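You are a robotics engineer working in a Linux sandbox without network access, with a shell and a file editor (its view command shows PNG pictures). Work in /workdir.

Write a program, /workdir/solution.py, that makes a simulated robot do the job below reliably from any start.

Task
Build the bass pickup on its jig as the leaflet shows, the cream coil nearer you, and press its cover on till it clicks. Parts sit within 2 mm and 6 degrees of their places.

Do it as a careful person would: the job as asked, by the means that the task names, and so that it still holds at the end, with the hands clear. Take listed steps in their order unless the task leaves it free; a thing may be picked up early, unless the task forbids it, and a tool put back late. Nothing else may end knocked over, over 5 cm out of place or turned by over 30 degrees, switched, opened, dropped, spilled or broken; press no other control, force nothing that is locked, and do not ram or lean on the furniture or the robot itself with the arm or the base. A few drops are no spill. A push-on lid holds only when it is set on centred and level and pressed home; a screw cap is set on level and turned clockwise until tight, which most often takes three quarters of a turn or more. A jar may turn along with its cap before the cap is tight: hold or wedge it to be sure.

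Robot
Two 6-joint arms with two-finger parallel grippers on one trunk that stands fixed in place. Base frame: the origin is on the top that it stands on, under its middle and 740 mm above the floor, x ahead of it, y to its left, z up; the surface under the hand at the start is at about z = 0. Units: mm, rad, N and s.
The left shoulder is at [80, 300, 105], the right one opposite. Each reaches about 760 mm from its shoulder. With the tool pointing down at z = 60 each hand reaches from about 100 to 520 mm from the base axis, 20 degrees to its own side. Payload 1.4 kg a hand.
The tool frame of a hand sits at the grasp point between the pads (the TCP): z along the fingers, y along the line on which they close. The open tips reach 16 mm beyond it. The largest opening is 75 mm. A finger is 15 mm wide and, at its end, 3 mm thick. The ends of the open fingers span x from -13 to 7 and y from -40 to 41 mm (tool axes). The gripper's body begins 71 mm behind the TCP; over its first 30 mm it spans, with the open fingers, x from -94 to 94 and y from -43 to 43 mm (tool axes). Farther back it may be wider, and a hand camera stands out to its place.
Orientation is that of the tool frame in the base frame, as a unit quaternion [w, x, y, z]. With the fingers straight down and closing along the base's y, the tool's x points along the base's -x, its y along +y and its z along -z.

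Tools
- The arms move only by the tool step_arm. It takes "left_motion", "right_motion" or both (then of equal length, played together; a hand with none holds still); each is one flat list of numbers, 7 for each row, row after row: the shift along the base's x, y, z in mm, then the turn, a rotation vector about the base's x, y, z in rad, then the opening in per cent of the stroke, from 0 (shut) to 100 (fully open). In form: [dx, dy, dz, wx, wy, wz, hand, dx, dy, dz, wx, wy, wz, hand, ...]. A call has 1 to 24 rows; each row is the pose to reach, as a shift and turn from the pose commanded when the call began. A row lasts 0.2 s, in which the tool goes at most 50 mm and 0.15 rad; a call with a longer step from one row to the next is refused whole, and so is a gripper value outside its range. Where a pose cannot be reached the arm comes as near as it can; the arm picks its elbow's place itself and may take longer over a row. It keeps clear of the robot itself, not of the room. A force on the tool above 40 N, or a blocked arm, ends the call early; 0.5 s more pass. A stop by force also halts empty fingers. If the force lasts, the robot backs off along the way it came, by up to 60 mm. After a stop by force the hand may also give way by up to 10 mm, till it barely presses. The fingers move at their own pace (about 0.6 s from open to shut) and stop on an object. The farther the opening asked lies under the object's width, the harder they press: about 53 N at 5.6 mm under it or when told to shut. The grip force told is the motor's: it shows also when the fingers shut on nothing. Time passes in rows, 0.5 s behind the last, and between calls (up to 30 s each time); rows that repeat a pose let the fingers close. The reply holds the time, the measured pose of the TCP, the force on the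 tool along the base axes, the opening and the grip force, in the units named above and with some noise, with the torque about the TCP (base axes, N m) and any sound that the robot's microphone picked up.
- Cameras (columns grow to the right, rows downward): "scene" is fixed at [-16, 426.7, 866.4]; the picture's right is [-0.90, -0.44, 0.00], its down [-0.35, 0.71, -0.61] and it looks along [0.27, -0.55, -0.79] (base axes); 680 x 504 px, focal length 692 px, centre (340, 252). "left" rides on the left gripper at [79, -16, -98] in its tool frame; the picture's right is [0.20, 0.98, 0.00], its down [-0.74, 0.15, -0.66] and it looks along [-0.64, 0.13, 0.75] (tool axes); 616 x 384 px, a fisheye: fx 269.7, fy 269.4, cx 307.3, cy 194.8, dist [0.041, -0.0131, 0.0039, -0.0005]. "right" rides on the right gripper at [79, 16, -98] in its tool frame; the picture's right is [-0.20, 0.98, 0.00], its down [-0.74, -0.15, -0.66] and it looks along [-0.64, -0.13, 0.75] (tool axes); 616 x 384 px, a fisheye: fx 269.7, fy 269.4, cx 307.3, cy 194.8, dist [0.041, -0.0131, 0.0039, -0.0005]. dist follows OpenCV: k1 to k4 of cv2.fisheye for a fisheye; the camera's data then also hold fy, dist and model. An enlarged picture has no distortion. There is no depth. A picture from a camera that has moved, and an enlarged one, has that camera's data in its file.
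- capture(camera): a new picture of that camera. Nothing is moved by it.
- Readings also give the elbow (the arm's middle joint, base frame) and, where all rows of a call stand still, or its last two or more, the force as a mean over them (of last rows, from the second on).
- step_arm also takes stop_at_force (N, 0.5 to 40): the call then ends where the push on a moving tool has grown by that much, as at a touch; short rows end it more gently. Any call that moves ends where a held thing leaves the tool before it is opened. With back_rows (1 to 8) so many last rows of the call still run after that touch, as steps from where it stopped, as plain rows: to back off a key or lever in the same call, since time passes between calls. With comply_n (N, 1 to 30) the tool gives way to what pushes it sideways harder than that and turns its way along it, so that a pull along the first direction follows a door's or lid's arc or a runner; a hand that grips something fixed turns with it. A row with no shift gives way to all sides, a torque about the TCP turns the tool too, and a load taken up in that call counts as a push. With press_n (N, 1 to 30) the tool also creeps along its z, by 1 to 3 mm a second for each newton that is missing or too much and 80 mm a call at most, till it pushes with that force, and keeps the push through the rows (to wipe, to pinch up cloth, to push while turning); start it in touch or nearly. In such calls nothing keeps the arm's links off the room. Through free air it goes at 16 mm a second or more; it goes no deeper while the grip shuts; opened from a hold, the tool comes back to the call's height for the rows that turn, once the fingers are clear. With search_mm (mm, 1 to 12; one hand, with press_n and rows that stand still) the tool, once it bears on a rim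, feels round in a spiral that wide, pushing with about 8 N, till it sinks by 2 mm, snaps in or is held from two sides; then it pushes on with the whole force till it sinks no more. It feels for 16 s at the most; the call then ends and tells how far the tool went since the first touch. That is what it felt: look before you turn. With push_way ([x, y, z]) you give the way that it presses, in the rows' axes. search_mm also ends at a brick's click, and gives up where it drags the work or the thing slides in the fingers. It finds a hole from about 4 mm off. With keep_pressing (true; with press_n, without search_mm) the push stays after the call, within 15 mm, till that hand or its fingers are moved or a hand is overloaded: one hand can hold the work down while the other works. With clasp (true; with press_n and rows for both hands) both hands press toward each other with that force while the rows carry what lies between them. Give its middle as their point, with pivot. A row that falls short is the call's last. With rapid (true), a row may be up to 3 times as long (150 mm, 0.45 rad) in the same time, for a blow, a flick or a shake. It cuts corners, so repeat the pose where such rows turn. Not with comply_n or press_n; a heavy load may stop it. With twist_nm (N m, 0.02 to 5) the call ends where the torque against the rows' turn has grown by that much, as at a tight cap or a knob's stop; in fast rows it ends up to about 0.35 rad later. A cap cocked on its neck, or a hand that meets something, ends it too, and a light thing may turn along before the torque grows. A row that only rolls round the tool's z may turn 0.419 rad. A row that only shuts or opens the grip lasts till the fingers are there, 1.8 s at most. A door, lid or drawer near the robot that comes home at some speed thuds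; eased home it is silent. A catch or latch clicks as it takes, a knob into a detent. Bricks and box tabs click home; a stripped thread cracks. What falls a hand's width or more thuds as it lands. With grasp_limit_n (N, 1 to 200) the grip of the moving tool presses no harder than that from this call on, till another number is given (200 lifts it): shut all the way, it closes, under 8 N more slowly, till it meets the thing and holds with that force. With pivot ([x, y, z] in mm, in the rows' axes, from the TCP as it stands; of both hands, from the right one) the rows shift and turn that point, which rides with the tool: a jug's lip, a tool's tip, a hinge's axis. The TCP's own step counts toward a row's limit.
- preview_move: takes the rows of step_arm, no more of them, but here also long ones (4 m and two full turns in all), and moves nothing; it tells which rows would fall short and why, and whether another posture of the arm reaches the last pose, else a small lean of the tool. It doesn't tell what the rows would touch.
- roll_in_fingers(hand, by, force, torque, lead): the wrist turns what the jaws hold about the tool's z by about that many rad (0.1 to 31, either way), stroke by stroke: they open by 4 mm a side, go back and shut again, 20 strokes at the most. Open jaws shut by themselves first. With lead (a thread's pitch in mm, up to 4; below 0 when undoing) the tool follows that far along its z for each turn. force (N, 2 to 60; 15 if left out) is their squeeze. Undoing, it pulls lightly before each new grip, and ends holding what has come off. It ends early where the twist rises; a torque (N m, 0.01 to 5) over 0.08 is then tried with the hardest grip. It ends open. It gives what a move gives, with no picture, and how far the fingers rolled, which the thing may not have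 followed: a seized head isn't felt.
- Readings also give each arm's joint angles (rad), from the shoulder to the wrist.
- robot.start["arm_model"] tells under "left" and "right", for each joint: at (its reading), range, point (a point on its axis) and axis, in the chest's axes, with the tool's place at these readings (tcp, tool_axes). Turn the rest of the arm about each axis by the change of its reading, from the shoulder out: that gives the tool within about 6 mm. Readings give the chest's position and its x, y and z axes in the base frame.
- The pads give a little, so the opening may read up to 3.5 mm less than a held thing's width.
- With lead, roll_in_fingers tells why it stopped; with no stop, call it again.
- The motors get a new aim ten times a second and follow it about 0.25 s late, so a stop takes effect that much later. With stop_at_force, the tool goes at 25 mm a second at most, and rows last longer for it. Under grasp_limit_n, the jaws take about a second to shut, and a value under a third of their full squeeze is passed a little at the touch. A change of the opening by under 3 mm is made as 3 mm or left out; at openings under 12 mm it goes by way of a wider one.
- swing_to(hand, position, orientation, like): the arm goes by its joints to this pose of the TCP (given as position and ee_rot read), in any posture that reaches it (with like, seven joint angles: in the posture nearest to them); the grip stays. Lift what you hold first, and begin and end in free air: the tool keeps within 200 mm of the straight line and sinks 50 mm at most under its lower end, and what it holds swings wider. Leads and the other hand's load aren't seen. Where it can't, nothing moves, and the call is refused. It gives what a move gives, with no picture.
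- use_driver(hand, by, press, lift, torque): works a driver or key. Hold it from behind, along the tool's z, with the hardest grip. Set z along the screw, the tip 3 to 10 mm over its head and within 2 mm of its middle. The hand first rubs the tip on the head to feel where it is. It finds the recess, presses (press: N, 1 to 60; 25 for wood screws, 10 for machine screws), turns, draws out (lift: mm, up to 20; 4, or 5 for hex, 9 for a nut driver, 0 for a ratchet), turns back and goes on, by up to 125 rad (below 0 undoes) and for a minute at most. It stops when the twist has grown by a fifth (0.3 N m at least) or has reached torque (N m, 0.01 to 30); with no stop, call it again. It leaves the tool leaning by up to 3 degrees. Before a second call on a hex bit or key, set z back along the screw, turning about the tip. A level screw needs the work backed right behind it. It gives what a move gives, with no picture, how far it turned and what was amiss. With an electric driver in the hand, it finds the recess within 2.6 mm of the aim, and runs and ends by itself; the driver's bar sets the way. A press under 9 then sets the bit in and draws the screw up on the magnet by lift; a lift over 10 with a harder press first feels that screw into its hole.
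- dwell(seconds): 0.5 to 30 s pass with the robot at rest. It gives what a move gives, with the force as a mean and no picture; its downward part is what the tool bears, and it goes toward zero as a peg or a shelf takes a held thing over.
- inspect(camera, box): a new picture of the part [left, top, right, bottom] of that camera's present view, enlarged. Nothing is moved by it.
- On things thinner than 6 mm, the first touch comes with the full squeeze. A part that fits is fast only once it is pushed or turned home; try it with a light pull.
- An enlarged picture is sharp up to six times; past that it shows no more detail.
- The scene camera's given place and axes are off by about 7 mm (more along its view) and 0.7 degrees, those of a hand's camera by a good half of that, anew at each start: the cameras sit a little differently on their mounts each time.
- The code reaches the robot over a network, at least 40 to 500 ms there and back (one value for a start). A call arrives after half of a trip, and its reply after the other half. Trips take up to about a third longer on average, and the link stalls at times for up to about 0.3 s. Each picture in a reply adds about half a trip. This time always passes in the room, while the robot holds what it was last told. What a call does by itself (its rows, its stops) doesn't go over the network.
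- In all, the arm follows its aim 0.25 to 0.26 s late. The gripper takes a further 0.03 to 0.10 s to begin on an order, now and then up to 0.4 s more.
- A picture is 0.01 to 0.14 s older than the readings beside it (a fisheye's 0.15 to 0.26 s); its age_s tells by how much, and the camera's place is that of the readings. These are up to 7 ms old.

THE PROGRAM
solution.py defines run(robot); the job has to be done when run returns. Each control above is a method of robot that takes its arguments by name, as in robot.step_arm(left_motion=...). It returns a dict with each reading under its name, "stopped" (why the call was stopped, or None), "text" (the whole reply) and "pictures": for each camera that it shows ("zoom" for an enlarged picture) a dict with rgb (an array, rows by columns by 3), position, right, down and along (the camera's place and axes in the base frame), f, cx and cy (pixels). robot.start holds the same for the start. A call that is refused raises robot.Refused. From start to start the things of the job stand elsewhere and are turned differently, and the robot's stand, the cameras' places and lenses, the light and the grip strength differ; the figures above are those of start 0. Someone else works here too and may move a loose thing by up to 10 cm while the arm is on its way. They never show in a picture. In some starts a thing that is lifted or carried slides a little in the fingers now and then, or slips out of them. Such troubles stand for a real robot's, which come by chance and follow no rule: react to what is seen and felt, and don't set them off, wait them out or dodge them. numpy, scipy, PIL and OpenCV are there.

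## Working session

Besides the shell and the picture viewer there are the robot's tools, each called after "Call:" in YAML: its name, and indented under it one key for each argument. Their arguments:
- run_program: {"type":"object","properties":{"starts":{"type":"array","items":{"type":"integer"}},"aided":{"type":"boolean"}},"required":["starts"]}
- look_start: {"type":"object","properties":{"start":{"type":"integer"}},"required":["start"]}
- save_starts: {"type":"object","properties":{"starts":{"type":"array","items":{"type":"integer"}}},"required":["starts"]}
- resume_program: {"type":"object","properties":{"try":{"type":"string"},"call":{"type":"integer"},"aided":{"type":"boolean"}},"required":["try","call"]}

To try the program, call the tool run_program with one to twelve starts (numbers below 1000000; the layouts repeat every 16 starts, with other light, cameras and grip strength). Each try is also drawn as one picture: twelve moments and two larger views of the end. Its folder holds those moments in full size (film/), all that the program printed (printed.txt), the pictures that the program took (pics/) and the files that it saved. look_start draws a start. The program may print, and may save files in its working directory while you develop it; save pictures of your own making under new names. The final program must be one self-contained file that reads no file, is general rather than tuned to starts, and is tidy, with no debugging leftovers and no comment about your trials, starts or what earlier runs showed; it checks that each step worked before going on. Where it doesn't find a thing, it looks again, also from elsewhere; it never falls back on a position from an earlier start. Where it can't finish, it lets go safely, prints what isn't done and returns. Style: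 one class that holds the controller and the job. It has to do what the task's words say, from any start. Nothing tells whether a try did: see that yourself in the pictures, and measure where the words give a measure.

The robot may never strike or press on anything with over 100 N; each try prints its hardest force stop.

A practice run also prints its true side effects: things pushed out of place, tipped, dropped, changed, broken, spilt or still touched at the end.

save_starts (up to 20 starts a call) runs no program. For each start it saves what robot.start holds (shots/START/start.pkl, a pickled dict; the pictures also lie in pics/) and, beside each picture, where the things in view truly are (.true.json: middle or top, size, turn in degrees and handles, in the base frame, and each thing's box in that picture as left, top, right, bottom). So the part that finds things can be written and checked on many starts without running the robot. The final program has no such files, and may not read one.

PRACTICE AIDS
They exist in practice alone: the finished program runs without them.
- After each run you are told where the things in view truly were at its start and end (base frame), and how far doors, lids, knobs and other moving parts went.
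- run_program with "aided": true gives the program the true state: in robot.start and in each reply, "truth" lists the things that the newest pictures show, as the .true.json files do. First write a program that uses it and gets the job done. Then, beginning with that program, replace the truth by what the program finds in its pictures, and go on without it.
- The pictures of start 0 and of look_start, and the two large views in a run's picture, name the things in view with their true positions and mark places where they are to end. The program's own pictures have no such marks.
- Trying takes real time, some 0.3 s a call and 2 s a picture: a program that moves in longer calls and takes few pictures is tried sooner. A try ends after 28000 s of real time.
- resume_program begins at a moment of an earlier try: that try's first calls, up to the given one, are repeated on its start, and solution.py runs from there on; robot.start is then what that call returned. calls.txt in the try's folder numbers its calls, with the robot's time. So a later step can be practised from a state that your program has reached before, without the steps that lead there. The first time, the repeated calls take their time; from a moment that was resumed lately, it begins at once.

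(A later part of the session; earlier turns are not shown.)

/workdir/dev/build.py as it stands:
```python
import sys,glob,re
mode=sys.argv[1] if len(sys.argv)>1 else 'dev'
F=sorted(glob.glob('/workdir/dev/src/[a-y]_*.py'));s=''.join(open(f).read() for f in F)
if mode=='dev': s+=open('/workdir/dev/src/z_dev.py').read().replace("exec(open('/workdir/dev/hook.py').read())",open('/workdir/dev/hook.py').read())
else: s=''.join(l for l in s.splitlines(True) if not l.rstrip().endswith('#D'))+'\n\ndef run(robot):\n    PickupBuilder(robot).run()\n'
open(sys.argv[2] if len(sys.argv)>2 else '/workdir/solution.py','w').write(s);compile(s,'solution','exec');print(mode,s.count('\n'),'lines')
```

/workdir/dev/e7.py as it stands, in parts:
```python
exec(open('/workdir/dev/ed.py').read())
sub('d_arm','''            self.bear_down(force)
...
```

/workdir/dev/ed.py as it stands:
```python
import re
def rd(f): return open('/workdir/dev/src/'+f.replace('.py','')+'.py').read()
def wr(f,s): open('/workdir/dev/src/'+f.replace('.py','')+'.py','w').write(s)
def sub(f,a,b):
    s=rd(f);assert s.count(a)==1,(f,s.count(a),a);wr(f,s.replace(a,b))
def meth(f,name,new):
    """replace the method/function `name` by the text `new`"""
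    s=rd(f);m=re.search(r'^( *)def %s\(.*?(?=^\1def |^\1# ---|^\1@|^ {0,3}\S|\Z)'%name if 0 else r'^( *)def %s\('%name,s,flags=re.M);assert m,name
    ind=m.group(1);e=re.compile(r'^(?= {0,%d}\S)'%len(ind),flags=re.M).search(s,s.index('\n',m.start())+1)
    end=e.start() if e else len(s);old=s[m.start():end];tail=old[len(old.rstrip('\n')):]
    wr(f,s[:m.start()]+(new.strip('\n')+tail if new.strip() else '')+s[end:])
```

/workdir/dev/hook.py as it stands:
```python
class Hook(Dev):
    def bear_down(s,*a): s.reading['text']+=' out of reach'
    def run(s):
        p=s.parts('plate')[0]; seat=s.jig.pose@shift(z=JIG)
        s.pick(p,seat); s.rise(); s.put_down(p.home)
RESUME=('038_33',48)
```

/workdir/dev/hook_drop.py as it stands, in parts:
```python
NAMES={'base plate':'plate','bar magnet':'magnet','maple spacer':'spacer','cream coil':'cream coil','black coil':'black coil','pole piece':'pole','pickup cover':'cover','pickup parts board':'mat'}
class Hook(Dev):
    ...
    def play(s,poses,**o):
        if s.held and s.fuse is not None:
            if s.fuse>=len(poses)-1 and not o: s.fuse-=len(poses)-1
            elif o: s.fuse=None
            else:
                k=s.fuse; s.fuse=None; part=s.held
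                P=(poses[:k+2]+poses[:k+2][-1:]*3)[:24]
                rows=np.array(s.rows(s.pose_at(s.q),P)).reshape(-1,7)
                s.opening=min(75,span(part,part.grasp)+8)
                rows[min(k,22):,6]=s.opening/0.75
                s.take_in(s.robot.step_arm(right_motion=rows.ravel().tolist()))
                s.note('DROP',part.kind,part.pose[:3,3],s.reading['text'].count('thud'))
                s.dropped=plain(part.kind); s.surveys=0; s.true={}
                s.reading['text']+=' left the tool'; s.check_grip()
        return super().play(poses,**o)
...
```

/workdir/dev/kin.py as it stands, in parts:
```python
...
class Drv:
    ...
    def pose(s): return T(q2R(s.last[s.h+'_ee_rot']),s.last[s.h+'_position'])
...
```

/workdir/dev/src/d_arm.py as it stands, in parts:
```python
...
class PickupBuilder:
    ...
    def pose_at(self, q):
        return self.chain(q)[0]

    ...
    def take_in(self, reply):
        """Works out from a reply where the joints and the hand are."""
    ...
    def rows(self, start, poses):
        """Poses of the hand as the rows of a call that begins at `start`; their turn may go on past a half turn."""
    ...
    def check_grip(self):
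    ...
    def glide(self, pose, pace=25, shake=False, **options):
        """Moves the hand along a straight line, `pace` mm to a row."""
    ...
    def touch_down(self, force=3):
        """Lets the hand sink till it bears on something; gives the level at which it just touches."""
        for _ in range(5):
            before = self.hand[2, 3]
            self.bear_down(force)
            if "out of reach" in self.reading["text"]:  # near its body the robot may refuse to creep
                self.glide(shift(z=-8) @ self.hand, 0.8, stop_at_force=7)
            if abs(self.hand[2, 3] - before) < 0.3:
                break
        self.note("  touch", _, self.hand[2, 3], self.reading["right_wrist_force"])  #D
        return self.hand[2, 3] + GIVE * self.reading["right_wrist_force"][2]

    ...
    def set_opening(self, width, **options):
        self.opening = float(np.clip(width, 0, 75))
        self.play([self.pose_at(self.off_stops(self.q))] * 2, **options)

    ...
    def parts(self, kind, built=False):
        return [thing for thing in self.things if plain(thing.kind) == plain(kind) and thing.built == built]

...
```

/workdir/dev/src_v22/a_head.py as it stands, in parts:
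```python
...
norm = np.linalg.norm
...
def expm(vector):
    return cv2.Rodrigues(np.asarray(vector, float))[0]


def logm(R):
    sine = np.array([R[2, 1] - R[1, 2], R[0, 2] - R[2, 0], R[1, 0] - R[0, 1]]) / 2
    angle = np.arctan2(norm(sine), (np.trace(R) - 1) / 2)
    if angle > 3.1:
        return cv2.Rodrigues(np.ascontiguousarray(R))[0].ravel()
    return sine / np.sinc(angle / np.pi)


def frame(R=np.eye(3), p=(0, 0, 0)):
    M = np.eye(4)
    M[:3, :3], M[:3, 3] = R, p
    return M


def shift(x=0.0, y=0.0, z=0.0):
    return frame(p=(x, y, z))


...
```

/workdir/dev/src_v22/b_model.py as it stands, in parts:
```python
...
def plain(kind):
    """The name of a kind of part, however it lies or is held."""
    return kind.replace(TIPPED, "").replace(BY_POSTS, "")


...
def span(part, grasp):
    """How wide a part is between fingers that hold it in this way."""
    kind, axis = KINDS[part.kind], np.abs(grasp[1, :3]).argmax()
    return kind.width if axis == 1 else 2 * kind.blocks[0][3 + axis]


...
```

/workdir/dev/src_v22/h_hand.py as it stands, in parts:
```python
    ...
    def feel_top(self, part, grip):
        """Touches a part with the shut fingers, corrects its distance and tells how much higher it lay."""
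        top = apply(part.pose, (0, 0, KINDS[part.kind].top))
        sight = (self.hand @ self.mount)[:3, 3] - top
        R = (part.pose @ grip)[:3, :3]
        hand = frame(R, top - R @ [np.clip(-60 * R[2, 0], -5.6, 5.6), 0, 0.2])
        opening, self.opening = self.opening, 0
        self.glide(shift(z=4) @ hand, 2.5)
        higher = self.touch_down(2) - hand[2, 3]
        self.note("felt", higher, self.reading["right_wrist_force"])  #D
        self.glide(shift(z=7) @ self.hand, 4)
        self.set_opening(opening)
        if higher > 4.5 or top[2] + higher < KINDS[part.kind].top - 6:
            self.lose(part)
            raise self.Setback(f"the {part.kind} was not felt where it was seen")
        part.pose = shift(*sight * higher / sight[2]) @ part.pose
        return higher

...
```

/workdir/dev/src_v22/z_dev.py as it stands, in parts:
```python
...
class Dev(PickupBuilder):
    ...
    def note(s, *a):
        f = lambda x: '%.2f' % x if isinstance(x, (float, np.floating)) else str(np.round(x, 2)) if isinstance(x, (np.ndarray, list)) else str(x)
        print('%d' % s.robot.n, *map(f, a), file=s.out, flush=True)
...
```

```bash
cd /workdir; python3 - <<'E'
exec(open('/workdir/dev/ed.py').read())
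sub('d_arm','''            if "out of reach" in self.reading["text"]:  # near its body the robot may refuse to creep
                self.glide(shift(z=-8) @ self.hand, 0.8, stop_at_force=7)
''','')
sub('h_hand','''        higher = self.touch_down(2) - hand[2, 3]
''','''        higher = self.touch_down(2) - hand[2, 3]
        if "out of reach" in self.reading["text"]:
            higher = min(higher, 0)
''')
E
cat > dev/hook_late.py <<'E'
exec(open('/workdir/dev/hook_drop.py').read())
Base=Hook
class Hook(Base):
    """lets parts fall over the jig"""
    def place(s,part,host,local):
        k=plain(part.kind); s.late=False
        if s.left.get(k): s.left[k]-=1; s.late=True
        return Dev.place(s,part,host,local)
    def insert(s,part,*a):
        if s.late:
            s.late=False; back=(part.home[:3,3]-s.hand[:3,3])*[1,1,0]; f=s.rng.uniform(8,45)/norm(back)
            end=s.hand; spin=logm(part.home[:3,:3]@end[:3,:3].T)*min(f,1)
            s.glide(frame(expm(spin)@end[:3,:3],end[:3,3]+back*f+np.r_[s.rng.normal(0,4,2),0]))
            s.set_opening(min(75,span(part,part.grasp)+8)) if 0 else None
            s.opening=min(75,span(part,part.grasp)+8); s.fuse=None
            s.take_in(s.robot.step_arm(right_motion=s.rows(s.pose_at(s.q),[s.pose_at(s.q)]*4)))
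            s.note('DROP',part.kind,part.pose[:3,3]); s.dropped=plain(part.kind); s.surveys=0; s.true={}
            s.glide(shift(z=12)@s.hand) if 0 else None
            s.reading['text']+=' left the tool'
            try: s.check_grip()
            except s.Setback as e: raise ValueError(str(e))
        return super().insert(part,*a)
    def build(s,*a):
        if a[0] in SKIP or a[0]=='pole' and len(s.parts('pole',True))>=POLES: return
        try: return super().build(*a)
        except RuntimeError: raise
SEED=2; POLES=2; SKIP=('cover',)
PLAN=[('plate',0,1),('magnet',.7,1),('spacer',1,2),('black coil',.9,1),('cream coil',.9,1),('pole',1,1),('cover',0,1)]
E
cp dev/hook_late.py dev/hook.py; python3 dev/build.py dev
```

```text
dev 2062 lines
```

Call:
run_program:
  starts: [32,35,38,40,45,46]
  aided: true

```text
start 32: the program ran to its end; ended at 1800 s after 803 calls; force stops 0; side effects: none; picture: runs/041_start32/film.png
truly, at the start (base frame, mm): base plate middle [242.0, 90.0, 20.0], turned 85.0 degrees; bar magnet middle [324.0, 36.0, 18.0], turned -90.0 degrees; maple spacer middle [413.0, -82.0, 18.0], turned -90.0 degrees; maple spacer middle [379.0, -82.0, 18.0], turned -90.0 degrees; cream coil middle [252.0, 71.0, 7.0], turned -64.0 degrees; black coil middle [64.0, -106.0, 7.0], turned -37.0 degrees; pole piece middle [272.0, -239.0, 12.0], turned -26.0 degrees; pole piece middle [439.0, -23.0, 12.0], turned -8.0 degrees; pole piece middle [329.0, -58.0, 20.0], turned 172.0 degrees; pole piece middle [459.0, -191.0, 12.0], turned 145.0 degrees; pole piece middle [464.0, -294.0, 12.0], turned -3.0 degrees; pole piece middle [410.0, 130.0, 12.0], turned -104.0 degrees; pole piece middle [456.0, 28.0, 12.0], turned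 -163.0 degrees; pole piece middle [234.0, -188.0, 12.0], turned 55.0 degrees; pickup cover middle [203.0, -267.0, 11.0], turned 57.0 degrees; soundhole humidifier middle [408.0, -418.0, 37.0], turned -90.0 degrees
truly, at the end (base frame, mm): base plate middle [217.0, -82.0, 25.0], turned 90.0 degrees; bar magnet middle [217.0, -82.0, 23.0], turned -90.0 degrees; maple spacer middle [197.0, -82.0, 23.0], turned -90.0 degrees; maple spacer middle [236.0, -82.0, 23.0], turned -90.0 degrees; cream coil middle [205.0, -82.0, 32.0], turned -90.0 degrees; black coil middle [228.0, -82.0, 32.0], turned 90.0 degrees; pole piece middle [228.0, -54.0, 32.0], turned -28.0 degrees; pole piece middle [439.0, -23.0, 12.0], turned -8.0 degrees; pole piece middle [329.0, -58.0, 20.0], turned 172.0 degrees; pole piece middle [459.0, -191.0, 12.0], turned 145.0 degrees; pole piece middle [464.0, -294.0, 12.0], turned -3.0 degrees; pole piece middle [410.0, 130.0, 12.0], turned -104.0 degrees; pole piece middle [248.0, -71.0, 30.0], turned -12.0 degrees; pole piece middle [228.0, -73.0, 32.0], turned -14.0 degrees; pickup cover middle [203.0, -267.0, 11.0], turned 57.0 degrees; pickup parts board middle [367.0, -82.0, 8.0], turned -90.0 degrees
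Trying again: the spacer slipped out of the fingers.
Trying again: the spacer slipped out of the fingers.
Trying again: the fingers did not get down beside the spacer on its side.
Trying again: the black coil is not where it was seen.
Trying again: the black coil slipped out of the fingers.
Trying again: the cream coil slipped out of the fingers.
Trying again: the cream coil is not where it was seen.
Trying again: the pole slipped out of the fingers.
The pickup is built and its cover has clicked home.

start 35: the program ran to its end; ended at 671 s after 295 calls; force stops 0; side effects: none; picture: runs/041_start35/film.png
truly, at the start (base frame, mm): base plate middle [201.0, 64.0, 7.0], turned 77.0 degrees; bar magnet middle [417.0, 2.0, 18.0], turned -89.0 degrees; maple spacer middle [509.0, -114.0, 18.0], turned -89.0 degrees; maple spacer middle [475.0, -115.0, 18.0], turned -89.0 degrees; cream coil middle [144.0, -149.0, 7.0], turned -144.0 degrees; black coil middle [319.0, 81.0, 7.0], turned -89.0 degrees; pole piece middle [294.0, -183.0, 5.0], turned -14.0 degrees; pole piece middle [426.0, -354.0, 12.0], turned -73.0 degrees; pole piece middle [421.0, -250.0, 20.0], turned 29.0 degrees; pole piece middle [215.0, -23.0, 12.0], turned -59.0 degrees; pole piece middle [412.0, -143.0, 20.0], turned 87.0 degrees; pole piece middle [224.0, -181.0, 12.0], turned 118.0 degrees; pole piece middle [338.0, -313.0, 12.0], turned 0.0 degrees; pole piece middle [181.0, -320.0, 12.0], turned 113.0 degrees; pickup cover middle [323.0, -239.0, 11.0], turned 75.0 degrees; guitar polish bottle middle [399.0, -418.0, 45.0], turned -90.0 degrees
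truly, at the end (base frame, mm): base plate middle [267.0, -82.0, 25.0], turned 90.0 degrees; bar magnet middle [249.0, -82.0, 25.0], turned -82.0 degrees; maple spacer middle [509.0, -114.0, 18.0], turned -89.0 degrees; maple spacer middle [475.0, -115.0, 18.0], turned -89.0 degrees; cream coil middle [144.0, -149.0, 7.0], turned -144.0 degrees; black coil middle [319.0, 81.0, 7.0], turned -89.0 degrees; pole piece middle [294.0, -183.0, 5.0], turned -14.0 degrees; pole piece middle [426.0, -354.0, 12.0], turned -73.0 degrees; pole piece middle [421.0, -250.0, 20.0], turned 29.0 degrees; pole piece middle [215.0, -23.0, 12.0], turned -59.0 degrees; pole piece middle [224.0, -181.0, 12.0], turned 118.0 degrees; pole piece middle [338.0, -313.0, 12.0], turned 0.0 degrees; pole piece middle [181.0, -320.0, 12.0], turned 113.0 degrees; pickup cover middle [323.0, -239.0, 11.0], turned 75.0 degrees; short tone bar middle [279.0, 643.0, 7.0], turned 0.0 degrees; pickup parts board middle [463.0, -115.0, 8.0], turned -89.0 degrees
Trying again: the magnet slipped out of the fingers.
Trying again: the magnet is not where it was seen.
Trying again: the magnet is not where it was seen.
Trying again: the magnet on its side is not where it was seen.
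Stopped: harness: too many surveys. Not fitted: magnet, spacer, spacer, black coil, cream coil, pole, pole, pole, pole, pole, pole, pole, pole, cover.

start 38: the program ran to its end; ended at 2557 s after 1130 calls; force stops 0; side effects: none; picture: runs/041_start38/film.png
truly, at the start (base frame, mm): base plate middle [439.0, -14.0, 22.0], turned -90.0 degrees; bar magnet middle [374.0, -14.0, 18.0], turned -90.0 degrees; maple spacer middle [463.0, -132.0, 18.0], turned -90.0 degrees; maple spacer middle [429.0, -132.0, 18.0], turned -90.0 degrees; cream coil middle [190.0, -182.0, 7.0], turned 120.0 degrees; black coil middle [311.0, 37.0, 7.0], turned -91.0 degrees; pole piece middle [274.0, -281.0, 12.0], turned -57.0 degrees; pole piece middle [445.0, -384.0, 12.0], turned -14.0 degrees; pole piece middle [407.0, -371.0, 12.0], turned -140.0 degrees; pole piece middle [326.0, -232.0, 12.0], turned -171.0 degrees; pole piece middle [254.0, 47.0, 12.0], turned -49.0 degrees; pole piece middle [209.0, -92.0, 12.0], turned -104.0 degrees; pole piece middle [517.0, -159.0, 12.0], turned 36.0 degrees; pole piece middle [175.0, -311.0, 12.0], turned 119.0 degrees; pickup cover middle [67.0, -108.0, 11.0], turned -36.0 degrees; guitar polish bottle middle [399.0, -468.0, 45.0], turned -90.0 degrees
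truly, at the end (base frame, mm): base plate middle [267.0, -132.0, 25.0], turned -90.0 degrees; bar magnet middle [267.0, -132.0, 23.0], turned -90.0 degrees; maple spacer middle [287.0, -132.0, 23.0], turned -90.0 degrees; maple spacer middle [247.0, -132.0, 23.0], turned 90.0 degrees; cream coil middle [255.0, -132.0, 32.0], turned 90.0 degrees; black coil middle [279.0, -132.0, 32.0], turned -90.0 degrees; pole piece middle [279.0, -123.0, 32.0], turned 60.0 degrees; pole piece middle [445.0, -384.0, 12.0], turned -14.0 degrees; pole piece middle [407.0, -371.0, 12.0], turned -140.0 degrees; pole piece middle [326.0, -232.0, 12.0], turned -171.0 degrees; pole piece middle [254.0, 47.0, 12.0], turned -49.0 degrees; pole piece middle [279.0, -103.0, 32.0], turned -103.0 degrees; pole piece middle [517.0, -159.0, 12.0], turned 36.0 degrees; pole piece middle [350.0, -134.0, 5.0], turned 0.0 degrees; pickup cover middle [67.0, -108.0, 11.0], turned -36.0 degrees; pickup parts board middle [417.0, -132.0, 8.0], turned -90.0 degrees
Trying again: the plate does not go into its seat.
Trying again: the plate slipped out of the fingers.
Trying again: the fingers did not close on the plate.
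Trying again: the magnet slipped out of the fingers.
Trying again: the magnet slipped out of the fingers.
Trying again: the magnet is not where it was seen.
Trying again: the spacer slipped out of the fingers.
Trying again: the spacer slipped out of the fingers.
Trying again: the black coil slipped out of the fingers.
Trying again: the cream coil slipped out of the fingers.
Trying again: the cream coil slipped out of the fingers.
Trying again: the pole slipped out of the fingers.
The pickup is built and its cover has clicked home.

start 40: the program ran to its end; ended at 632 s after 296 calls; force stops 0; side effects: none; picture: runs/041_start40/film.png
truly, at the start (base frame, mm): base plate middle [150.0, 15.0, 7.0], turned -56.0 degrees; bar magnet middle [374.0, -14.0, 18.0], turned -90.0 degrees; maple spacer middle [463.0, -132.0, 18.0], turned -90.0 degrees; maple spacer middle [429.0, -132.0, 18.0], turned -90.0 degrees; cream coil middle [241.0, 28.0, 7.0], turned -33.0 degrees; black coil middle [175.0, -79.0, 7.0], turned 29.0 degrees; pole piece middle [175.0, -140.0, 12.0], turned -127.0 degrees; pole piece middle [502.0, -302.0, 12.0], turned 126.0 degrees; pole piece middle [246.0, -267.0, 12.0], turned -49.0 degrees; pole piece middle [495.0, -80.0, 12.0], turned 32.0 degrees; pole piece middle [325.0, -245.0, 12.0], turned 10.0 degrees; pole piece middle [482.0, 73.0, 12.0], turned 46.0 degrees; pole piece middle [489.0, -21.0, 12.0], turned 100.0 degrees; pole piece middle [134.0, -207.0, 12.0], turned 131.0 degrees; pickup cover middle [187.0, -340.0, 11.0], turned 174.0 degrees; guitar polish bottle middle [399.0, -468.0, 45.0], turned -90.0 degrees
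truly, at the end (base frame, mm): base plate middle [267.0, -132.0, 25.0], turned -90.0 degrees; bar magnet middle [323.0, -120.0, 16.0], turned -153.0 degrees; maple spacer middle [463.0, -132.0, 18.0], turned -90.0 degrees; maple spacer middle [429.0, -132.0, 18.0], turned -90.0 degrees; cream coil middle [241.0, 28.0, 7.0], turned -33.0 degrees; black coil middle [175.0, -79.0, 7.0], turned 29.0 degrees; pole piece middle [175.0, -140.0, 12.0], turned -127.0 degrees; pole piece middle [502.0, -302.0, 12.0], turned 126.0 degrees; pole piece middle [246.0, -267.0, 12.0], turned -49.0 degrees; pole piece middle [495.0, -80.0, 12.0], turned 32.0 degrees; pole piece middle [325.0, -245.0, 12.0], turned 10.0 degrees; pole piece middle [482.0, 73.0, 12.0], turned 46.0 degrees; pole piece middle [489.0, -21.0, 12.0], turned 100.0 degrees; pole piece middle [134.0, -207.0, 12.0], turned 131.0 degrees; pickup cover middle [187.0, -340.0, 11.0], turned 174.0 degrees; pickup parts board middle [417.0, -132.0, 8.0], turned -90.0 degrees
Trying again: the magnet slipped out of the fingers.
Trying again: the magnet was not felt where it was seen.
Trying again: no grasp of the magnet on its side is within reach.
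Trying again: no grasp of the magnet on its side is within reach.
Trying again: no grasp of the magnet on its side is within reach.
Trying again: no grasp of the magnet on its side is within reach.
Stopped: harness: too many surveys. Not fitted: magnet, spacer, spacer, black coil, cream coil, pole, pole, pole, pole, pole, pole, pole, pole, cover.

start 45: the program ran to its end; ended at 1691 s after 800 calls; force stops 0; side effects: none; picture: runs/041_start45/film.png
truly, at the start (base frame, mm): base plate middle [266.0, 16.0, 16.0], turned -104.0 degrees; bar magnet middle [374.0, -14.0, 18.0], turned -90.0 degrees; maple spacer middle [463.0, -132.0, 18.0], turned -90.0 degrees; maple spacer middle [429.0, -132.0, 18.0], turned -90.0 degrees; cream coil middle [298.0, 34.0, 7.0], turned -82.0 degrees; black coil middle [151.0, -34.0, 7.0], turned -161.0 degrees; pole piece middle [460.0, -80.0, 20.0], turned 97.0 degrees; pole piece middle [366.0, -250.0, 20.0], turned -21.0 degrees; pole piece middle [345.0, -71.0, 12.0], turned -17.0 degrees; pole piece middle [521.0, -99.0, 12.0], turned -38.0 degrees; pole piece middle [169.0, -152.0, 12.0], turned 98.0 degrees; pole piece middle [399.0, -371.0, 12.0], turned 81.0 degrees; pole piece middle [508.0, 30.0, 12.0], turned 120.0 degrees; pole piece middle [524.0, -58.0, 12.0], turned 58.0 degrees; pickup cover middle [174.0, -227.0, 11.0], turned 149.0 degrees; guitar polish bottle middle [399.0, -468.0, 45.0], turned -90.0 degrees
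truly, at the end (base frame, mm): base plate middle [267.0, -132.0, 25.0], turned -90.0 degrees; bar magnet middle [267.0, -132.0, 23.0], turned -90.0 degrees; maple spacer middle [248.0, -132.0, 23.0], turned -90.0 degrees; maple spacer middle [287.0, -132.0, 23.0], turned 90.0 degrees; cream coil middle [256.0, -132.0, 32.0], turned -90.0 degrees; black coil middle [279.0, -133.0, 32.0], turned -90.0 degrees; pole piece middle [460.0, -80.0, 20.0], turned 97.0 degrees; pole piece middle [362.0, -236.0, 13.0], turned 19.0 degrees; pole piece middle [345.0, -71.0, 12.0], turned -17.0 degrees; pole piece middle [521.0, -99.0, 12.0], turned -38.0 degrees; pole piece middle [257.0, -114.0, 51.0], turned 20.0 degrees; pole piece middle [279.0, -104.0, 32.0], turned 79.0 degrees; pole piece middle [508.0, 30.0, 12.0], turned 120.0 degrees; pole piece middle [279.0, -123.0, 32.0], turned 146.0 degrees; pickup cover middle [174.0, -227.0, 11.0], turned 149.0 degrees; pickup parts board middle [417.0, -132.0, 8.0], turned -90.0 degrees
Trying again: the spacer slipped out of the fingers.
Trying again: the spacer slipped out of the fingers.
Trying again: the spacer is not where it was seen.
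Trying again: the black coil slipped out of the fingers.
Trying again: the pole slipped out of the fingers.
The pickup is built and its cover has clicked home.

start 46: the program ran to its end; ended at 1674 s after 933 calls; force stops 0; side effects: none; picture: runs/041_start46/film.png
truly, at the start (base frame, mm): base plate middle [180.0, 73.0, 14.0], turned 179.0 degrees; bar magnet middle [297.0, 18.0, 18.0], turned -90.0 degrees; maple spacer middle [387.0, -100.0, 18.0], turned -90.0 degrees; maple spacer middle [353.0, -100.0, 18.0], turned -90.0 degrees; cream coil middle [239.0, 21.0, 7.0], turned -87.0 degrees; black coil middle [86.0, -60.0, 7.0], turned -170.0 degrees; pole piece middle [161.0, -11.0, 12.0], turned 26.0 degrees; pole piece middle [226.0, -244.0, 12.0], turned -139.0 degrees; pole piece middle [301.0, -103.0, 20.0], turned 98.0 degrees; pole piece middle [127.0, -113.0, 12.0], turned 118.0 degrees; pole piece middle [402.0, -278.0, 20.0], turned -32.0 degrees; pole piece middle [157.0, -269.0, 12.0], turned -34.0 degrees; pole piece middle [376.0, 25.0, 20.0], turned 112.0 degrees; pole piece middle [467.0, -139.0, 12.0], turned 53.0 degrees; pickup cover middle [223.0, -325.0, 11.0], turned -99.0 degrees; soundhole humidifier middle [408.0, -468.0, 37.0], turned -90.0 degrees
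truly, at the end (base frame, mm): base plate middle [217.0, -132.0, 25.0], turned -90.0 degrees; bar magnet middle [217.0, -132.0, 23.0], turned 90.0 degrees; maple spacer middle [198.0, -133.0, 22.0], turned 90.0 degrees; cream coil middle [205.0, -132.0, 32.0], turned 90.0 degrees; black coil middle [228.0, -133.0, 32.0], turned -90.0 degrees; pole piece middle [161.0, -11.0, 12.0], turned 26.0 degrees; pole piece middle [225.0, -152.0, 44.0], turned -177.0 degrees; pole piece middle [301.0, -103.0, 20.0], turned 98.0 degrees; pole piece middle [228.0, -104.0, 32.0], turned -79.0 degrees; pole piece middle [400.0, -263.0, 13.0], turned 13.0 degrees; pole piece middle [228.0, -123.0, 32.0], turned -59.0 degrees; pole piece middle [376.0, 25.0, 20.0], turned 112.0 degrees; pole piece middle [467.0, -139.0, 12.0], turned 53.0 degrees; pickup cover middle [223.0, -325.0, 11.0], turned -99.0 degrees; pickup parts board middle [341.0, -100.0, 8.0], turned -90.0 degrees; short tone bar middle [229.0, 593.0, 7.0], turned 0.0 degrees
Trying again: the magnet slipped out of the fingers.
Trying again: the spacer slipped out of the fingers.
Trying again: the spacer slipped out of the fingers.
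Trying again: the fingers did not get down beside the spacer on its side.
Trying again: the fingers did not get down beside the spacer on its side.
Trying again: the fingers did not get down beside the spacer on its side.
Trying again: the black coil slipped out of the fingers.
Trying again: the cream coil slipped out of the fingers.
Trying again: the pole slipped out of the fingers.
The pickup is built and its cover has clicked home.
```

```bash
cd /workdir; for s in 32 35 40; do echo "--- $s"; grep -v "None stops so far" runs/041_start$s/notes.txt | awk '/DROP/{k=$3; if($4=="coil")k=$3" coil"} /DROP|SETBACK|TRUE|drag|aside|STOP|!!/{print;next} /found/{if(k!="" && index($0,"found " k)) print;next} /==/{print}' | grep -v "force on the tool changed" | sed -E 's/ +/ /g' | cut -c1-170; done
```

```text
--- 32
44 == plate [251. 88.19 14.63] 0.91 76.90
74 == magnet [333.28 33.03 14.34] 0.40 157.70
114 == spacer [387.27 -86.25 14.76] 0.83 246.40
131 DROP spacer [285.51 -87.04 58.31]
131 SETBACK the spacer slipped out of the fingers ~^^^^^^^^^^^^^^^^^^^
169 found spacer 284,-86,4:0.81 T413,-85,23:0.62 421,-86,19:0.54 T426,-88,9:0.49
169 TRUE spacer [413. -82. 18.] [15. 21.] -90.00
169 TRUE spacer [277. -83. 3.] [0. 6.] -90.00
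169 == spacer [284.9 -86.01 1.06] 0.19 347.80
186 DROP spacer [288.86 -86.88 57.04]
186 SETBACK the spacer slipped out of the fingers ~^^^^^^^^^^^^^^^^^^^
224 found spacer 288,-87,3:0.79 T413,-85,23:0.61 T426,-88,8:0.51 282,-94,15:0.33
224 TRUE spacer [413. -82. 18.] [15. 21.] -90.00
224 TRUE spacer [281. -85. 3.] [0. 6.] -91.00
224 == spacer [288.4 -87.31 0.88] 0.41 475.50
264 == spacer on its side [413.34 -85.75 21.11] 1.34 590.80
278 SETBACK the fingers did not get down beside the spacer on its side 
278 == spacer on its side [421.98 -74.51 3.52] 0.02 620.20
294 aside [180. 90. 0.] 60.00
367 == black coil [ 71.18 -106.17 1.1 ] 0.37 795.60
374 SETBACK the black coil is not where it was seen 
412 TRUE spacer [198. -83. 23.] [20. 26.] -90.00
412 TRUE spacer [237. -82. 23.] [20. 26.] -90.00
412 == black coil [128.16 -31.37 1.23] 0.33 874.70
428 DROP black coil [219.61 -81.95 57.07]
428 SETBACK the black coil slipped out of the fingers ^^^^^^^^^^^^^^^^
465 found black coil 210,-81,33:0.53 T281,230,7:0.19 217,-64,31:0.14
465 TRUE black coil [203. -79. 32.] [26. 39.] 66.00
465 == black coil [210.38 -81.19 26.64] 0.15 999.40
525 TRUE black coil [228. -82. 32.] [26. 39.] 91.00
525 == cream coil [259.74 67.5 3.26] 1.15 1141.50
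543 DROP cream coil [218.31 -59.04 58.19]
543 SETBACK the cream coil slipped out of the fingers ^^^^^^^^^^^^^^^^
581 found cream coil T214,-62,21:0.25 T358,238,0:0.21 T216,-67,47:0.17
581 TRUE cream coil [201. -60. 36.] [22. 51.] -82.00
581 == cream coil on its side [214.07 -62.08 10.99] 2.54 1258.20
588 aside [197.7 53.98 4.6 ] 30.00
598 SETBACK the cream coil is not where it was seen 
635 found cream coil T200,47,12:0.33 T190,45,4:0.18 T354,227,9:0.14
635 TRUE cream coil [192. 49. 11.] [ 0. 22.] -145.00
635 == cream coil on its side [200.53 47.77 1.12] 1.25 1391.70
642 aside [196.02 52.3 4.6 ] 60.00
695 == pole [ 240. -191. 0.] 0.00 1543.80
707 DROP pole [238.77 -75.64 58.67]
707 SETBACK the pole slipped out of the fingers ~~~^^^^^^^^^^^^^^^^^^^
744 found pole 278,-243,12:0.60 466,23,12:0.54 448,-28,12:0.54 421,127,12:0.52 465,-196,12:0.52 469,-300,12:0.47 337,-62,20:0.40 498,-208,12:0.17 -47,-331,4:0.16 189,165,
744 TRUE pole 272,-239,12 439,-23,12 329,-58,20 459,-191,12 464,-294,12 410,130,12 456,28,12 226,-72,47
744 == pole [ 278. -243. 0.] 0.00 1634.50
761 !! stopped in row 2 (right hand): it sank and bears again, or is held from two sides; the commanded pose is now the measured one the right tool went since the first t
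764 == pole [466. 23. 0.] 0.00 1689.30
787 !! None the right tool went since the first touch: [-1.0, 0.2, 0.1]
799 !! stopped in row 2 (right hand): it sank and bears again, or is held from two sides; the commanded pose is now the measured one the right tool went since the first t
--- 35
44 == plate [190.65 63.24 3.43] 0.80 71.50
73 == magnet [408.28 0.38 13.35] 0.44 149.90
94 DROP magnet [258.92 -83.78 60.65]
94 SETBACK the magnet slipped out of the fingers ~^^^^^^^^^^^^^^^^^^^
132 found magnet 240,-83,28:0.46 T516,-249,8:0.34 503,-181,12:0.12
132 TRUE magnet [249. -82. 25.] [20. 30.] -82.00
132 == magnet [240.61 -83.67 25.32] 2.13 247.70
136 SETBACK the magnet is not where it was seen 
175 found magnet 240,-83,28:0.32 T516,-246,7:0.20 T319,330,9:0.17
175 TRUE magnet [249. -82. 25.] [20. 30.] -82.00
175 == magnet [240.44 -83.57 25.85] 1.51 350.00
179 SETBACK the magnet is not where it was seen 
218 found magnet T495,-243,20:0.26 T513,-247,10:0.22 240,-83,28:0.19
218 TRUE magnet [249. -82. 25.] [20. 30.] -82.00
218 == magnet on its side [ 495.76 -243.72 14.09] 0.34 451.60
220 SETBACK the magnet on its side is not where it was seen 
257 found magnet T507,-246,14:0.24 T515,98,11:0.17 240,-83,28:0.17
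257 TRUE magnet [249. -82. 25.] [20. 30.] -82.00
294 found magnet T363,187,5:0.28 490,-181,18:0.18 240,-83,28:0.18
294 TRUE magnet [249. -82. 25.] [20. 30.] -82.00
294 STOP .parts(host, built=True)[0], local)
--- 40
44 == plate [165.67 9.51 1.61] 0.14 65.90
76 == magnet [390.66 -22.05 14.72] 0.35 142.60
96 DROP magnet [ 306.08 -114.72 56.35]
96 SETBACK the magnet slipped out of the fingers ~^^^^^^^^^^^^^^^^^^^
134 found magnet 337,-125,10:0.38 T359,359,7:0.32 T356,352,11:0.29
134 TRUE magnet [ 322. -114. 17.] [ 0. 34.] -162.00
134 == magnet [ 337.09 -126.03 7.12] 11.58 231.40
143 SETBACK the magnet was not felt where it was seen 
181 found magnet T390,350,12:0.44 T396,358,6:0.22 536,-94,54:0.17
181 TRUE magnet [ 323. -120. 16.] [ 0. 33.] -153.00
181 == magnet on its side [390.95 350.44 6.34] 1.46 333.20
181 SETBACK no grasp of the magnet on its side is within reach 
181 == magnet on its side [390.95 350.44 6.34] 1.46 333.20
181 SETBACK no grasp of the magnet on its side is within reach 
181 == magnet on its side [390.95 350.44 6.34] 1.46 333.20
181 SETBACK no grasp of the magnet on its side is within reach 
218 found magnet T533,18,4:0.28 538,-225,1:0.17 T321,332,20:0.17
218 TRUE magnet [ 323. -120. 16.] [ 0. 33.] -153.00
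218 == magnet on its side [533.39 18.45 -1.87] 1.12 419.30
220 SETBACK no grasp of the magnet on its side is within reach 
258 found magnet T528,19,6:0.17 T529,-133,6:0.14 536,-94,54:0.13
258 TRUE magnet [ 323. -120. 16.] [ 0. 33.] -153.00
295 found magnet T342,198,50:0.28 T341,265,6:0.20 545,-95,49:0.18
295 TRUE magnet [ 323. -120. 16.] [ 0. 33.] -153.00
295 STOP .parts(host, built=True)[0], local)
```

```bash
cd /workdir; for s in 38 45 46; do echo "--- $s"; grep -v "None stops so far" runs/041_start$s/notes.txt | awk '/DROP/{k=$3; if($4=="coil")k=$3" coil"} /DROP|SETBACK|TRUE|drag|aside|STOP|!!/{print;next} /found/{if(k!="" && index($0,"found " k)) print;next} /==/{print}' | grep -v "force on the tool changed" | sed -E 's/ +/ /g' | cut -c1-170; done
```

```text
--- 38
44 == plate [448.55 -12.44 15.29] 0.28 77.00
84 SETBACK the plate does not go into its seat 
91 == plate [447.3 -10.17 16.9 ] 0.27 202.40
106 !! stopped in row 3 (right hand): the held thing left the tool; the commanded pose is now the measured one stopped in row 3 (right hand): the held thing left the tool
106 SETBACK the plate slipped out of the fingers 
146 == plate [450.7 -9.35 15.37] 0.35 299.00
161 SETBACK the fingers did not close on the plate 
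200 == plate [440.64 -9.37 15.34] 0.27 431.90
229 == magnet [382.96 -11.53 15.16] 0.25 515.30
243 !! stopped in row 4 (right hand): the held thing left the tool; the commanded pose is now the measured one stopped in row 4 (right hand): the held thing left the tool
243 SETBACK the magnet slipped out of the fingers 
281 == magnet [385. -13.8 11.21] 0.24 611.40
299 !! stopped in row 4 (right hand): the held thing left the tool; the commanded pose is now the measured one stopped in row 4 (right hand): the held thing left the tool
299 SETBACK the magnet slipped out of the fingers 
337 == magnet [394.02 -11.33 7.23] 3.10 740.20
341 SETBACK the magnet is not where it was seen 
416 == magnet [385.56 -18.3 17.05] 3.47 942.40
491 == spacer [ 470.85 -131.15 13.78] 0.29 1145.30
513 DROP spacer [ 310.48 -133.83 58.32]
513 SETBACK the spacer slipped out of the fingers ~^^^^^^^^^^^^^^^^^^^
550 found spacer T334,-133,3:0.67 435,-130,21:0.57 T443,-132,11:0.57 T468,-287,8:0.26
550 TRUE spacer [ 328. -136. 3.] [0. 5.] 112.00
550 TRUE spacer [ 429. -132. 18.] [15. 21.] -90.00
550 == spacer on its side [ 334.48 -133.36 1.21] 0.18 1256.80
562 aside [ 300. -330. 0.] -60.00
611 !! stopped in row 6 (right hand): the held thing left the tool; the commanded pose is now the measured one stopped in row 6 (right hand): the held thing left the tool
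611 SETBACK the spacer slipped out of the fingers 
648 found spacer T293,-333,1:0.78 436,-130,17:0.75 291,-324,8:0.50 T428,-130,21:0.21
648 TRUE spacer [ 289. -335. 3.] [0. 5.] 120.00
648 TRUE spacer [ 429. -132. 18.] [15. 21.] -90.00
648 == spacer on its side [ 294. -333.93 -0.76] 0.15 1470.10
662 aside [ 300. -330. 0.] -60.00
736 == spacer [ 436.76 -130.48 14.76] 0.57 1684.20
806 == black coil [319.72 39.86 1.73] 0.59 1847.30
819 DROP black coil [ 283.34 -118.06 55.42]
819 SETBACK the black coil slipped out of the fingers ^^^^^^^^^^^^^^^^
857 found black coil 284,-118,33:0.69 284,-138,33:0.22 T346,112,9:0.18
857 TRUE black coil [ 277. -121. 33.] [26. 39.] -90.00
857 == black coil [ 284.19 -118.78 26.79] 0.86 1936.80
879 == cream coil [ 197.05 -178.65 1.62] 0.80 2005.30
897 DROP cream coil [ 253.48 -139.08 56.38]
897 SETBACK the cream coil slipped out of the fingers ^^^^^^^^^^^^^^^^
935 found cream coil 180,-139,8:0.75 T309,109,0:0.25 179,-121,9:0.24
935 TRUE cream coil [ 173. -143. 7.] [ 0. 13.] 93.00
935 == cream coil [ 180.56 -139.57 2.23] 1.00 2111.20
949 !! stopped in row 5 (right hand): the held thing left the tool; the commanded pose is now the measured one stopped in row 5 (right hand): the held thing left the tool
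949 SETBACK the cream coil slipped out of the fingers 
987 found cream coil 178,-137,8:0.69 T352,108,9:0.23 T368,117,5:0.19
987 TRUE cream coil [ 171. -141. 7.] [ 0. 13.] 75.00
987 == cream coil [ 178.45 -137.71 2.06] 0.74 2235.60
1017 == pole [ 180. -309. 0.] 0.00 2321.00
1032 DROP pole [ 280.12 -116.68 56.82]
1032 SETBACK the pole slipped out of the fingers ~~~^^^^^^^^^^^^^^^^^^^
1069 found pole 216,-88,12:0.62 280,-279,12:0.61 411,-370,12:0.55 332,-231,12:0.50 449,-383,12:0.45 263,52,12:0.44 523,-160,12:0.35 -27,64,12:0.26 -41,-330,4:0.16 545,-14
1069 TRUE pole 274,-281,12 445,-384,12 407,-371,12 326,-232,12 254,47,12 209,-92,12 517,-159,12 273,-119,51
1069 == pole [216. -88. 0.] 0.00 2414.50
1090 == pole [ 280. -279. 0.] 0.00 2466.10
1111 !! stopped in row 2 (right hand): it sank and bears again, or is held from two sides; the commanded pose is now the measured one the right tool went since the first 
--- 45
44 == plate [262.31 13.8 10.89] 11.03 70.40
71 == magnet [369.32 -18.5 14.34] 0.38 145.80
141 == spacer [ 456.4 -137.06 16.87] 0.86 299.10
164 DROP spacer [ 317.8 -139.61 57.71]
164 SETBACK the spacer slipped out of the fingers ~^^^^^^^^^^^^^^^^^^^
201 found spacer T324,-148,3:0.66 T416,-137,21:0.65 T427,-133,9:0.57 T429,-141,11:0.29
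201 TRUE spacer [ 333. -145. 3.] [0. 5.] 72.00
201 TRUE spacer [ 429. -132. 18.] [15. 21.] -90.00
201 == spacer on its side [ 324.98 -148.94 0.75] 0.69 402.10
213 aside [ 299.9 -270.1 0. ] -60.00
265 DROP spacer [ 287.8 -169.32 55.86]
265 SETBACK the spacer slipped out of the fingers ~^^^^^^^^^^^^^^^^^^^
302 found spacer T333,-218,2:0.72 422,-136,18:0.68 388,342,3:0.25 375,-231,12:0.21
302 TRUE spacer [ 341. -215. 3.] [0. 5.] 106.00
302 TRUE spacer [ 429. -132. 18.] [15. 21.] -90.00
302 == spacer on its side [ 333.18 -218.49 0.11] 0.55 609.20
314 aside [ 299.9 -290.1 0. ] -60.00
350 SETBACK the spacer is not where it was seen 
350 == spacer [ 422.3 -136.37 15.34] 1.26 732.00
431 found spacer 304,-287,2:0.45 T277,-153,28:0.28 T278,-127,28:0.24
431 TRUE spacer [ 313. -283. 3.] [0. 6.] -59.00
431 TRUE spacer [ 287. -133. 23.] [20. 26.] 90.00
431 == spacer [ 304.38 -287.85 -0.31] 0.60 887.30
475 == black coil [144.75 -34.69 1.51] 0.60 1006.50
489 DROP black coil [ 249.9 -113.28 56.09]
489 SETBACK the black coil slipped out of the fingers ^^^^^^^^^^^^^^^^
526 found black coil 238,-99,32:0.55 T349,114,10:0.22 T336,116,10:0.20
526 TRUE black coil [245. -97. 32.] [21. 43.] -138.00
526 == black coil [ 239.65 -100.71 26.07] 19.85 1091.40
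586 TRUE black coil [ 278. -132. 32.] [26. 39.] -90.00
623 TRUE black coil [ 278. -132. 32.] [26. 39.] -90.00
623 == cream coil [289.74 30.84 2.93] 0.73 1299.30
669 == pole [ 161.9 -153.1 0. ] 0.00 1419.70
684 DROP pole [ 248.39 -115.07 57.1 ]
684 SETBACK the pole slipped out of the fingers ~~~^^^^^^^^^^^^^^^^^^^
721 found pole 389,-376,12:0.53 517,-64,12:0.48 504,23,12:0.47 514,-106,12:0.44 337,-75,12:0.39 352,-242,12:0.38 453,-85,20:0.36 9,-317,12:0.12 532,-64,4:0.12 536,-163,12
721 TRUE pole 460,-80,20 362,-236,13 345,-71,12 521,-99,12 258,-114,51 399,-371,12 508,30,12 524,-58,12
721 == pole [ 389.9 -376.1 0. ] 0.00 1504.60
738 !! stopped in row 2 (right hand): it sank and bears again, or is held from two sides; the commanded pose is now the measured one the right tool went since the first t
758 == pole [517.9 -64.1 0. ] 0.00 1598.90
780 !! stopped in row 2 (right hand): it sank and bears again, or is held from two sides; the commanded pose is now the measured one the right tool went since the first t
--- 46
45 == plate [175.29 77.03 3.87] 3.57 60.30
82 == magnet [297.1 18.34 14.01] 0.24 144.80
101 DROP magnet [ 230.21 -103.52 58.78]
101 SETBACK the magnet slipped out of the fingers ~^^^^^^^^^^^^^^^^^^^
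140 found magnet T268,-121,8:0.57 T260,-109,25:0.29 T321,372,6:0.25
140 TRUE magnet [ 271. -120. 6.] [ 0. 12.] -89.00
140 == magnet on its side [ 268.15 -121.55 2.47] 2.65 227.80
153 aside [ 342.12 -350.1 2.12] -90.00
206 == spacer [ 351.46 -100.2 15.25] 1.42 378.30
223 DROP spacer [ 245.37 -134.16 57.61]
223 SETBACK the spacer slipped out of the fingers ~^^^^^^^^^^^^^^^^^^^
262 found spacer 385,-99,18:0.71 T303,-131,11:0.61 T396,-97,12:0.22 331,334,10:0.17
262 TRUE spacer [ 387. -100. 18.] [15. 21.] -90.00
262 TRUE spacer [ 306. -131. 11.] [ 8. 13.] -58.00
262 == spacer [385.68 -99.95 15.21] 0.62 457.70
280 DROP spacer [ 252.75 -121.96 56.32]
280 SETBACK the spacer slipped out of the fingers ~^^^^^^^^^^^^^^^^^^^
319 found spacer T304,-131,11:0.75 252,-122,21:0.74 253,-146,20:0.32 T258,190,7:0.20
319 TRUE spacer [ 254. -123. 21.] [18. 24.] -89.00
319 TRUE spacer [ 306. -131. 11.] [ 8. 13.] -58.00
319 == spacer [ 252.34 -122.98 18.79] 0.27 565.60
359 == spacer on its side [ 304.35 -131.58 8.72] 0.43 666.40
371 aside [ 300. -330.1 0. ] -60.00
397 SETBACK the fingers did not get down beside the spacer on its side 
397 == spacer on its side [ 296.9 -328.75 1.03] 0.00 726.50
411 aside [ 300. -330.1 0. ] -60.00
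434 SETBACK the fingers did not get down beside the spacer on its side 
434 == spacer on its side [ 298.71 -329.93 1.23] 0.00 784.40
438 drag [15. 0. 0.] 1.00 0.00
458 aside [ 300. -330.1 0. ] -60.00
483 SETBACK the fingers did not get down beside the spacer on its side 
523 found spacer T298,-329,1:0.77 T296,-316,13:0.16 303,-191,12:0.14
523 TRUE spacer [ 237. -133. 23.] [20. 26.] -90.00
523 TRUE spacer [ 300. -328. 3.] [0. 5.] -60.00
523 == spacer on its side [ 298.69 -329.49 -0.64] 0.36 921.00
536 aside [ 340. -350.1 0. ] -60.00
609 == black coil [ 83.93 -59.53 2.39] 0.27 1104.70
625 DROP black coil [ 198.42 -113.49 57.26]
625 SETBACK the black coil slipped out of the fingers ^^^^^^^^^^^^^^^^
663 found black coil 205,-117,36:0.72 T325,126,2:0.22 T266,182,8:0.19
663 TRUE black coil [ 207. -117. 36.] [25. 46.] -110.00
663 == black coil [ 203.73 -116.59 30.34] 17.63 1178.20
686 == cream coil [238.4 20.47 1.59] 1.93 1241.30
705 DROP cream coil [ 206.02 -113.68 57.27]
705 SETBACK the cream coil slipped out of the fingers ^^^^^^^^^^^^^^^^
744 found cream coil T146,-125,13:0.66 T310,128,1:0.36 T301,117,11:0.30
744 TRUE cream coil [ 148. -120. 11.] [ 0. 22.] -92.00
744 == cream coil on its side [ 146.83 -125.27 2.66] 0.79 1324.40
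754 aside [ 363.98 -352.4 4.6 ] -120.00
813 == pole [ 225. -245.1 0. ] 0.00 1473.40
825 DROP pole [ 222.33 -135.36 55.99]
825 SETBACK the pole slipped out of the fingers ~~~^^^^^^^^^^^^^^^^^^^
863 found pole 125,-113,12:0.51 155,-269,12:0.49 159,-11,12:0.47 466,-139,12:0.38 399,-266,12:0.31 376,24,20:0.30 300,-103,20:0.29 178,117,12:0.13 -45,-322,4:0.10 375,-26
863 TRUE pole 161,-11,12 224,-135,51 301,-103,20 127,-113,12 400,-263,13 157,-269,12 376,25,20 467,-139,12
863 == pole [ 125. -113.1 0. ] 0.00 1545.20
890 == pole [ 155. -269.1 0. ] 0.00 1597.90
913 !! stopped in row 2 (right hand): it sank and bears again, or is held from two sides; the commanded pose is now the measured one the right tool went since the first t
```

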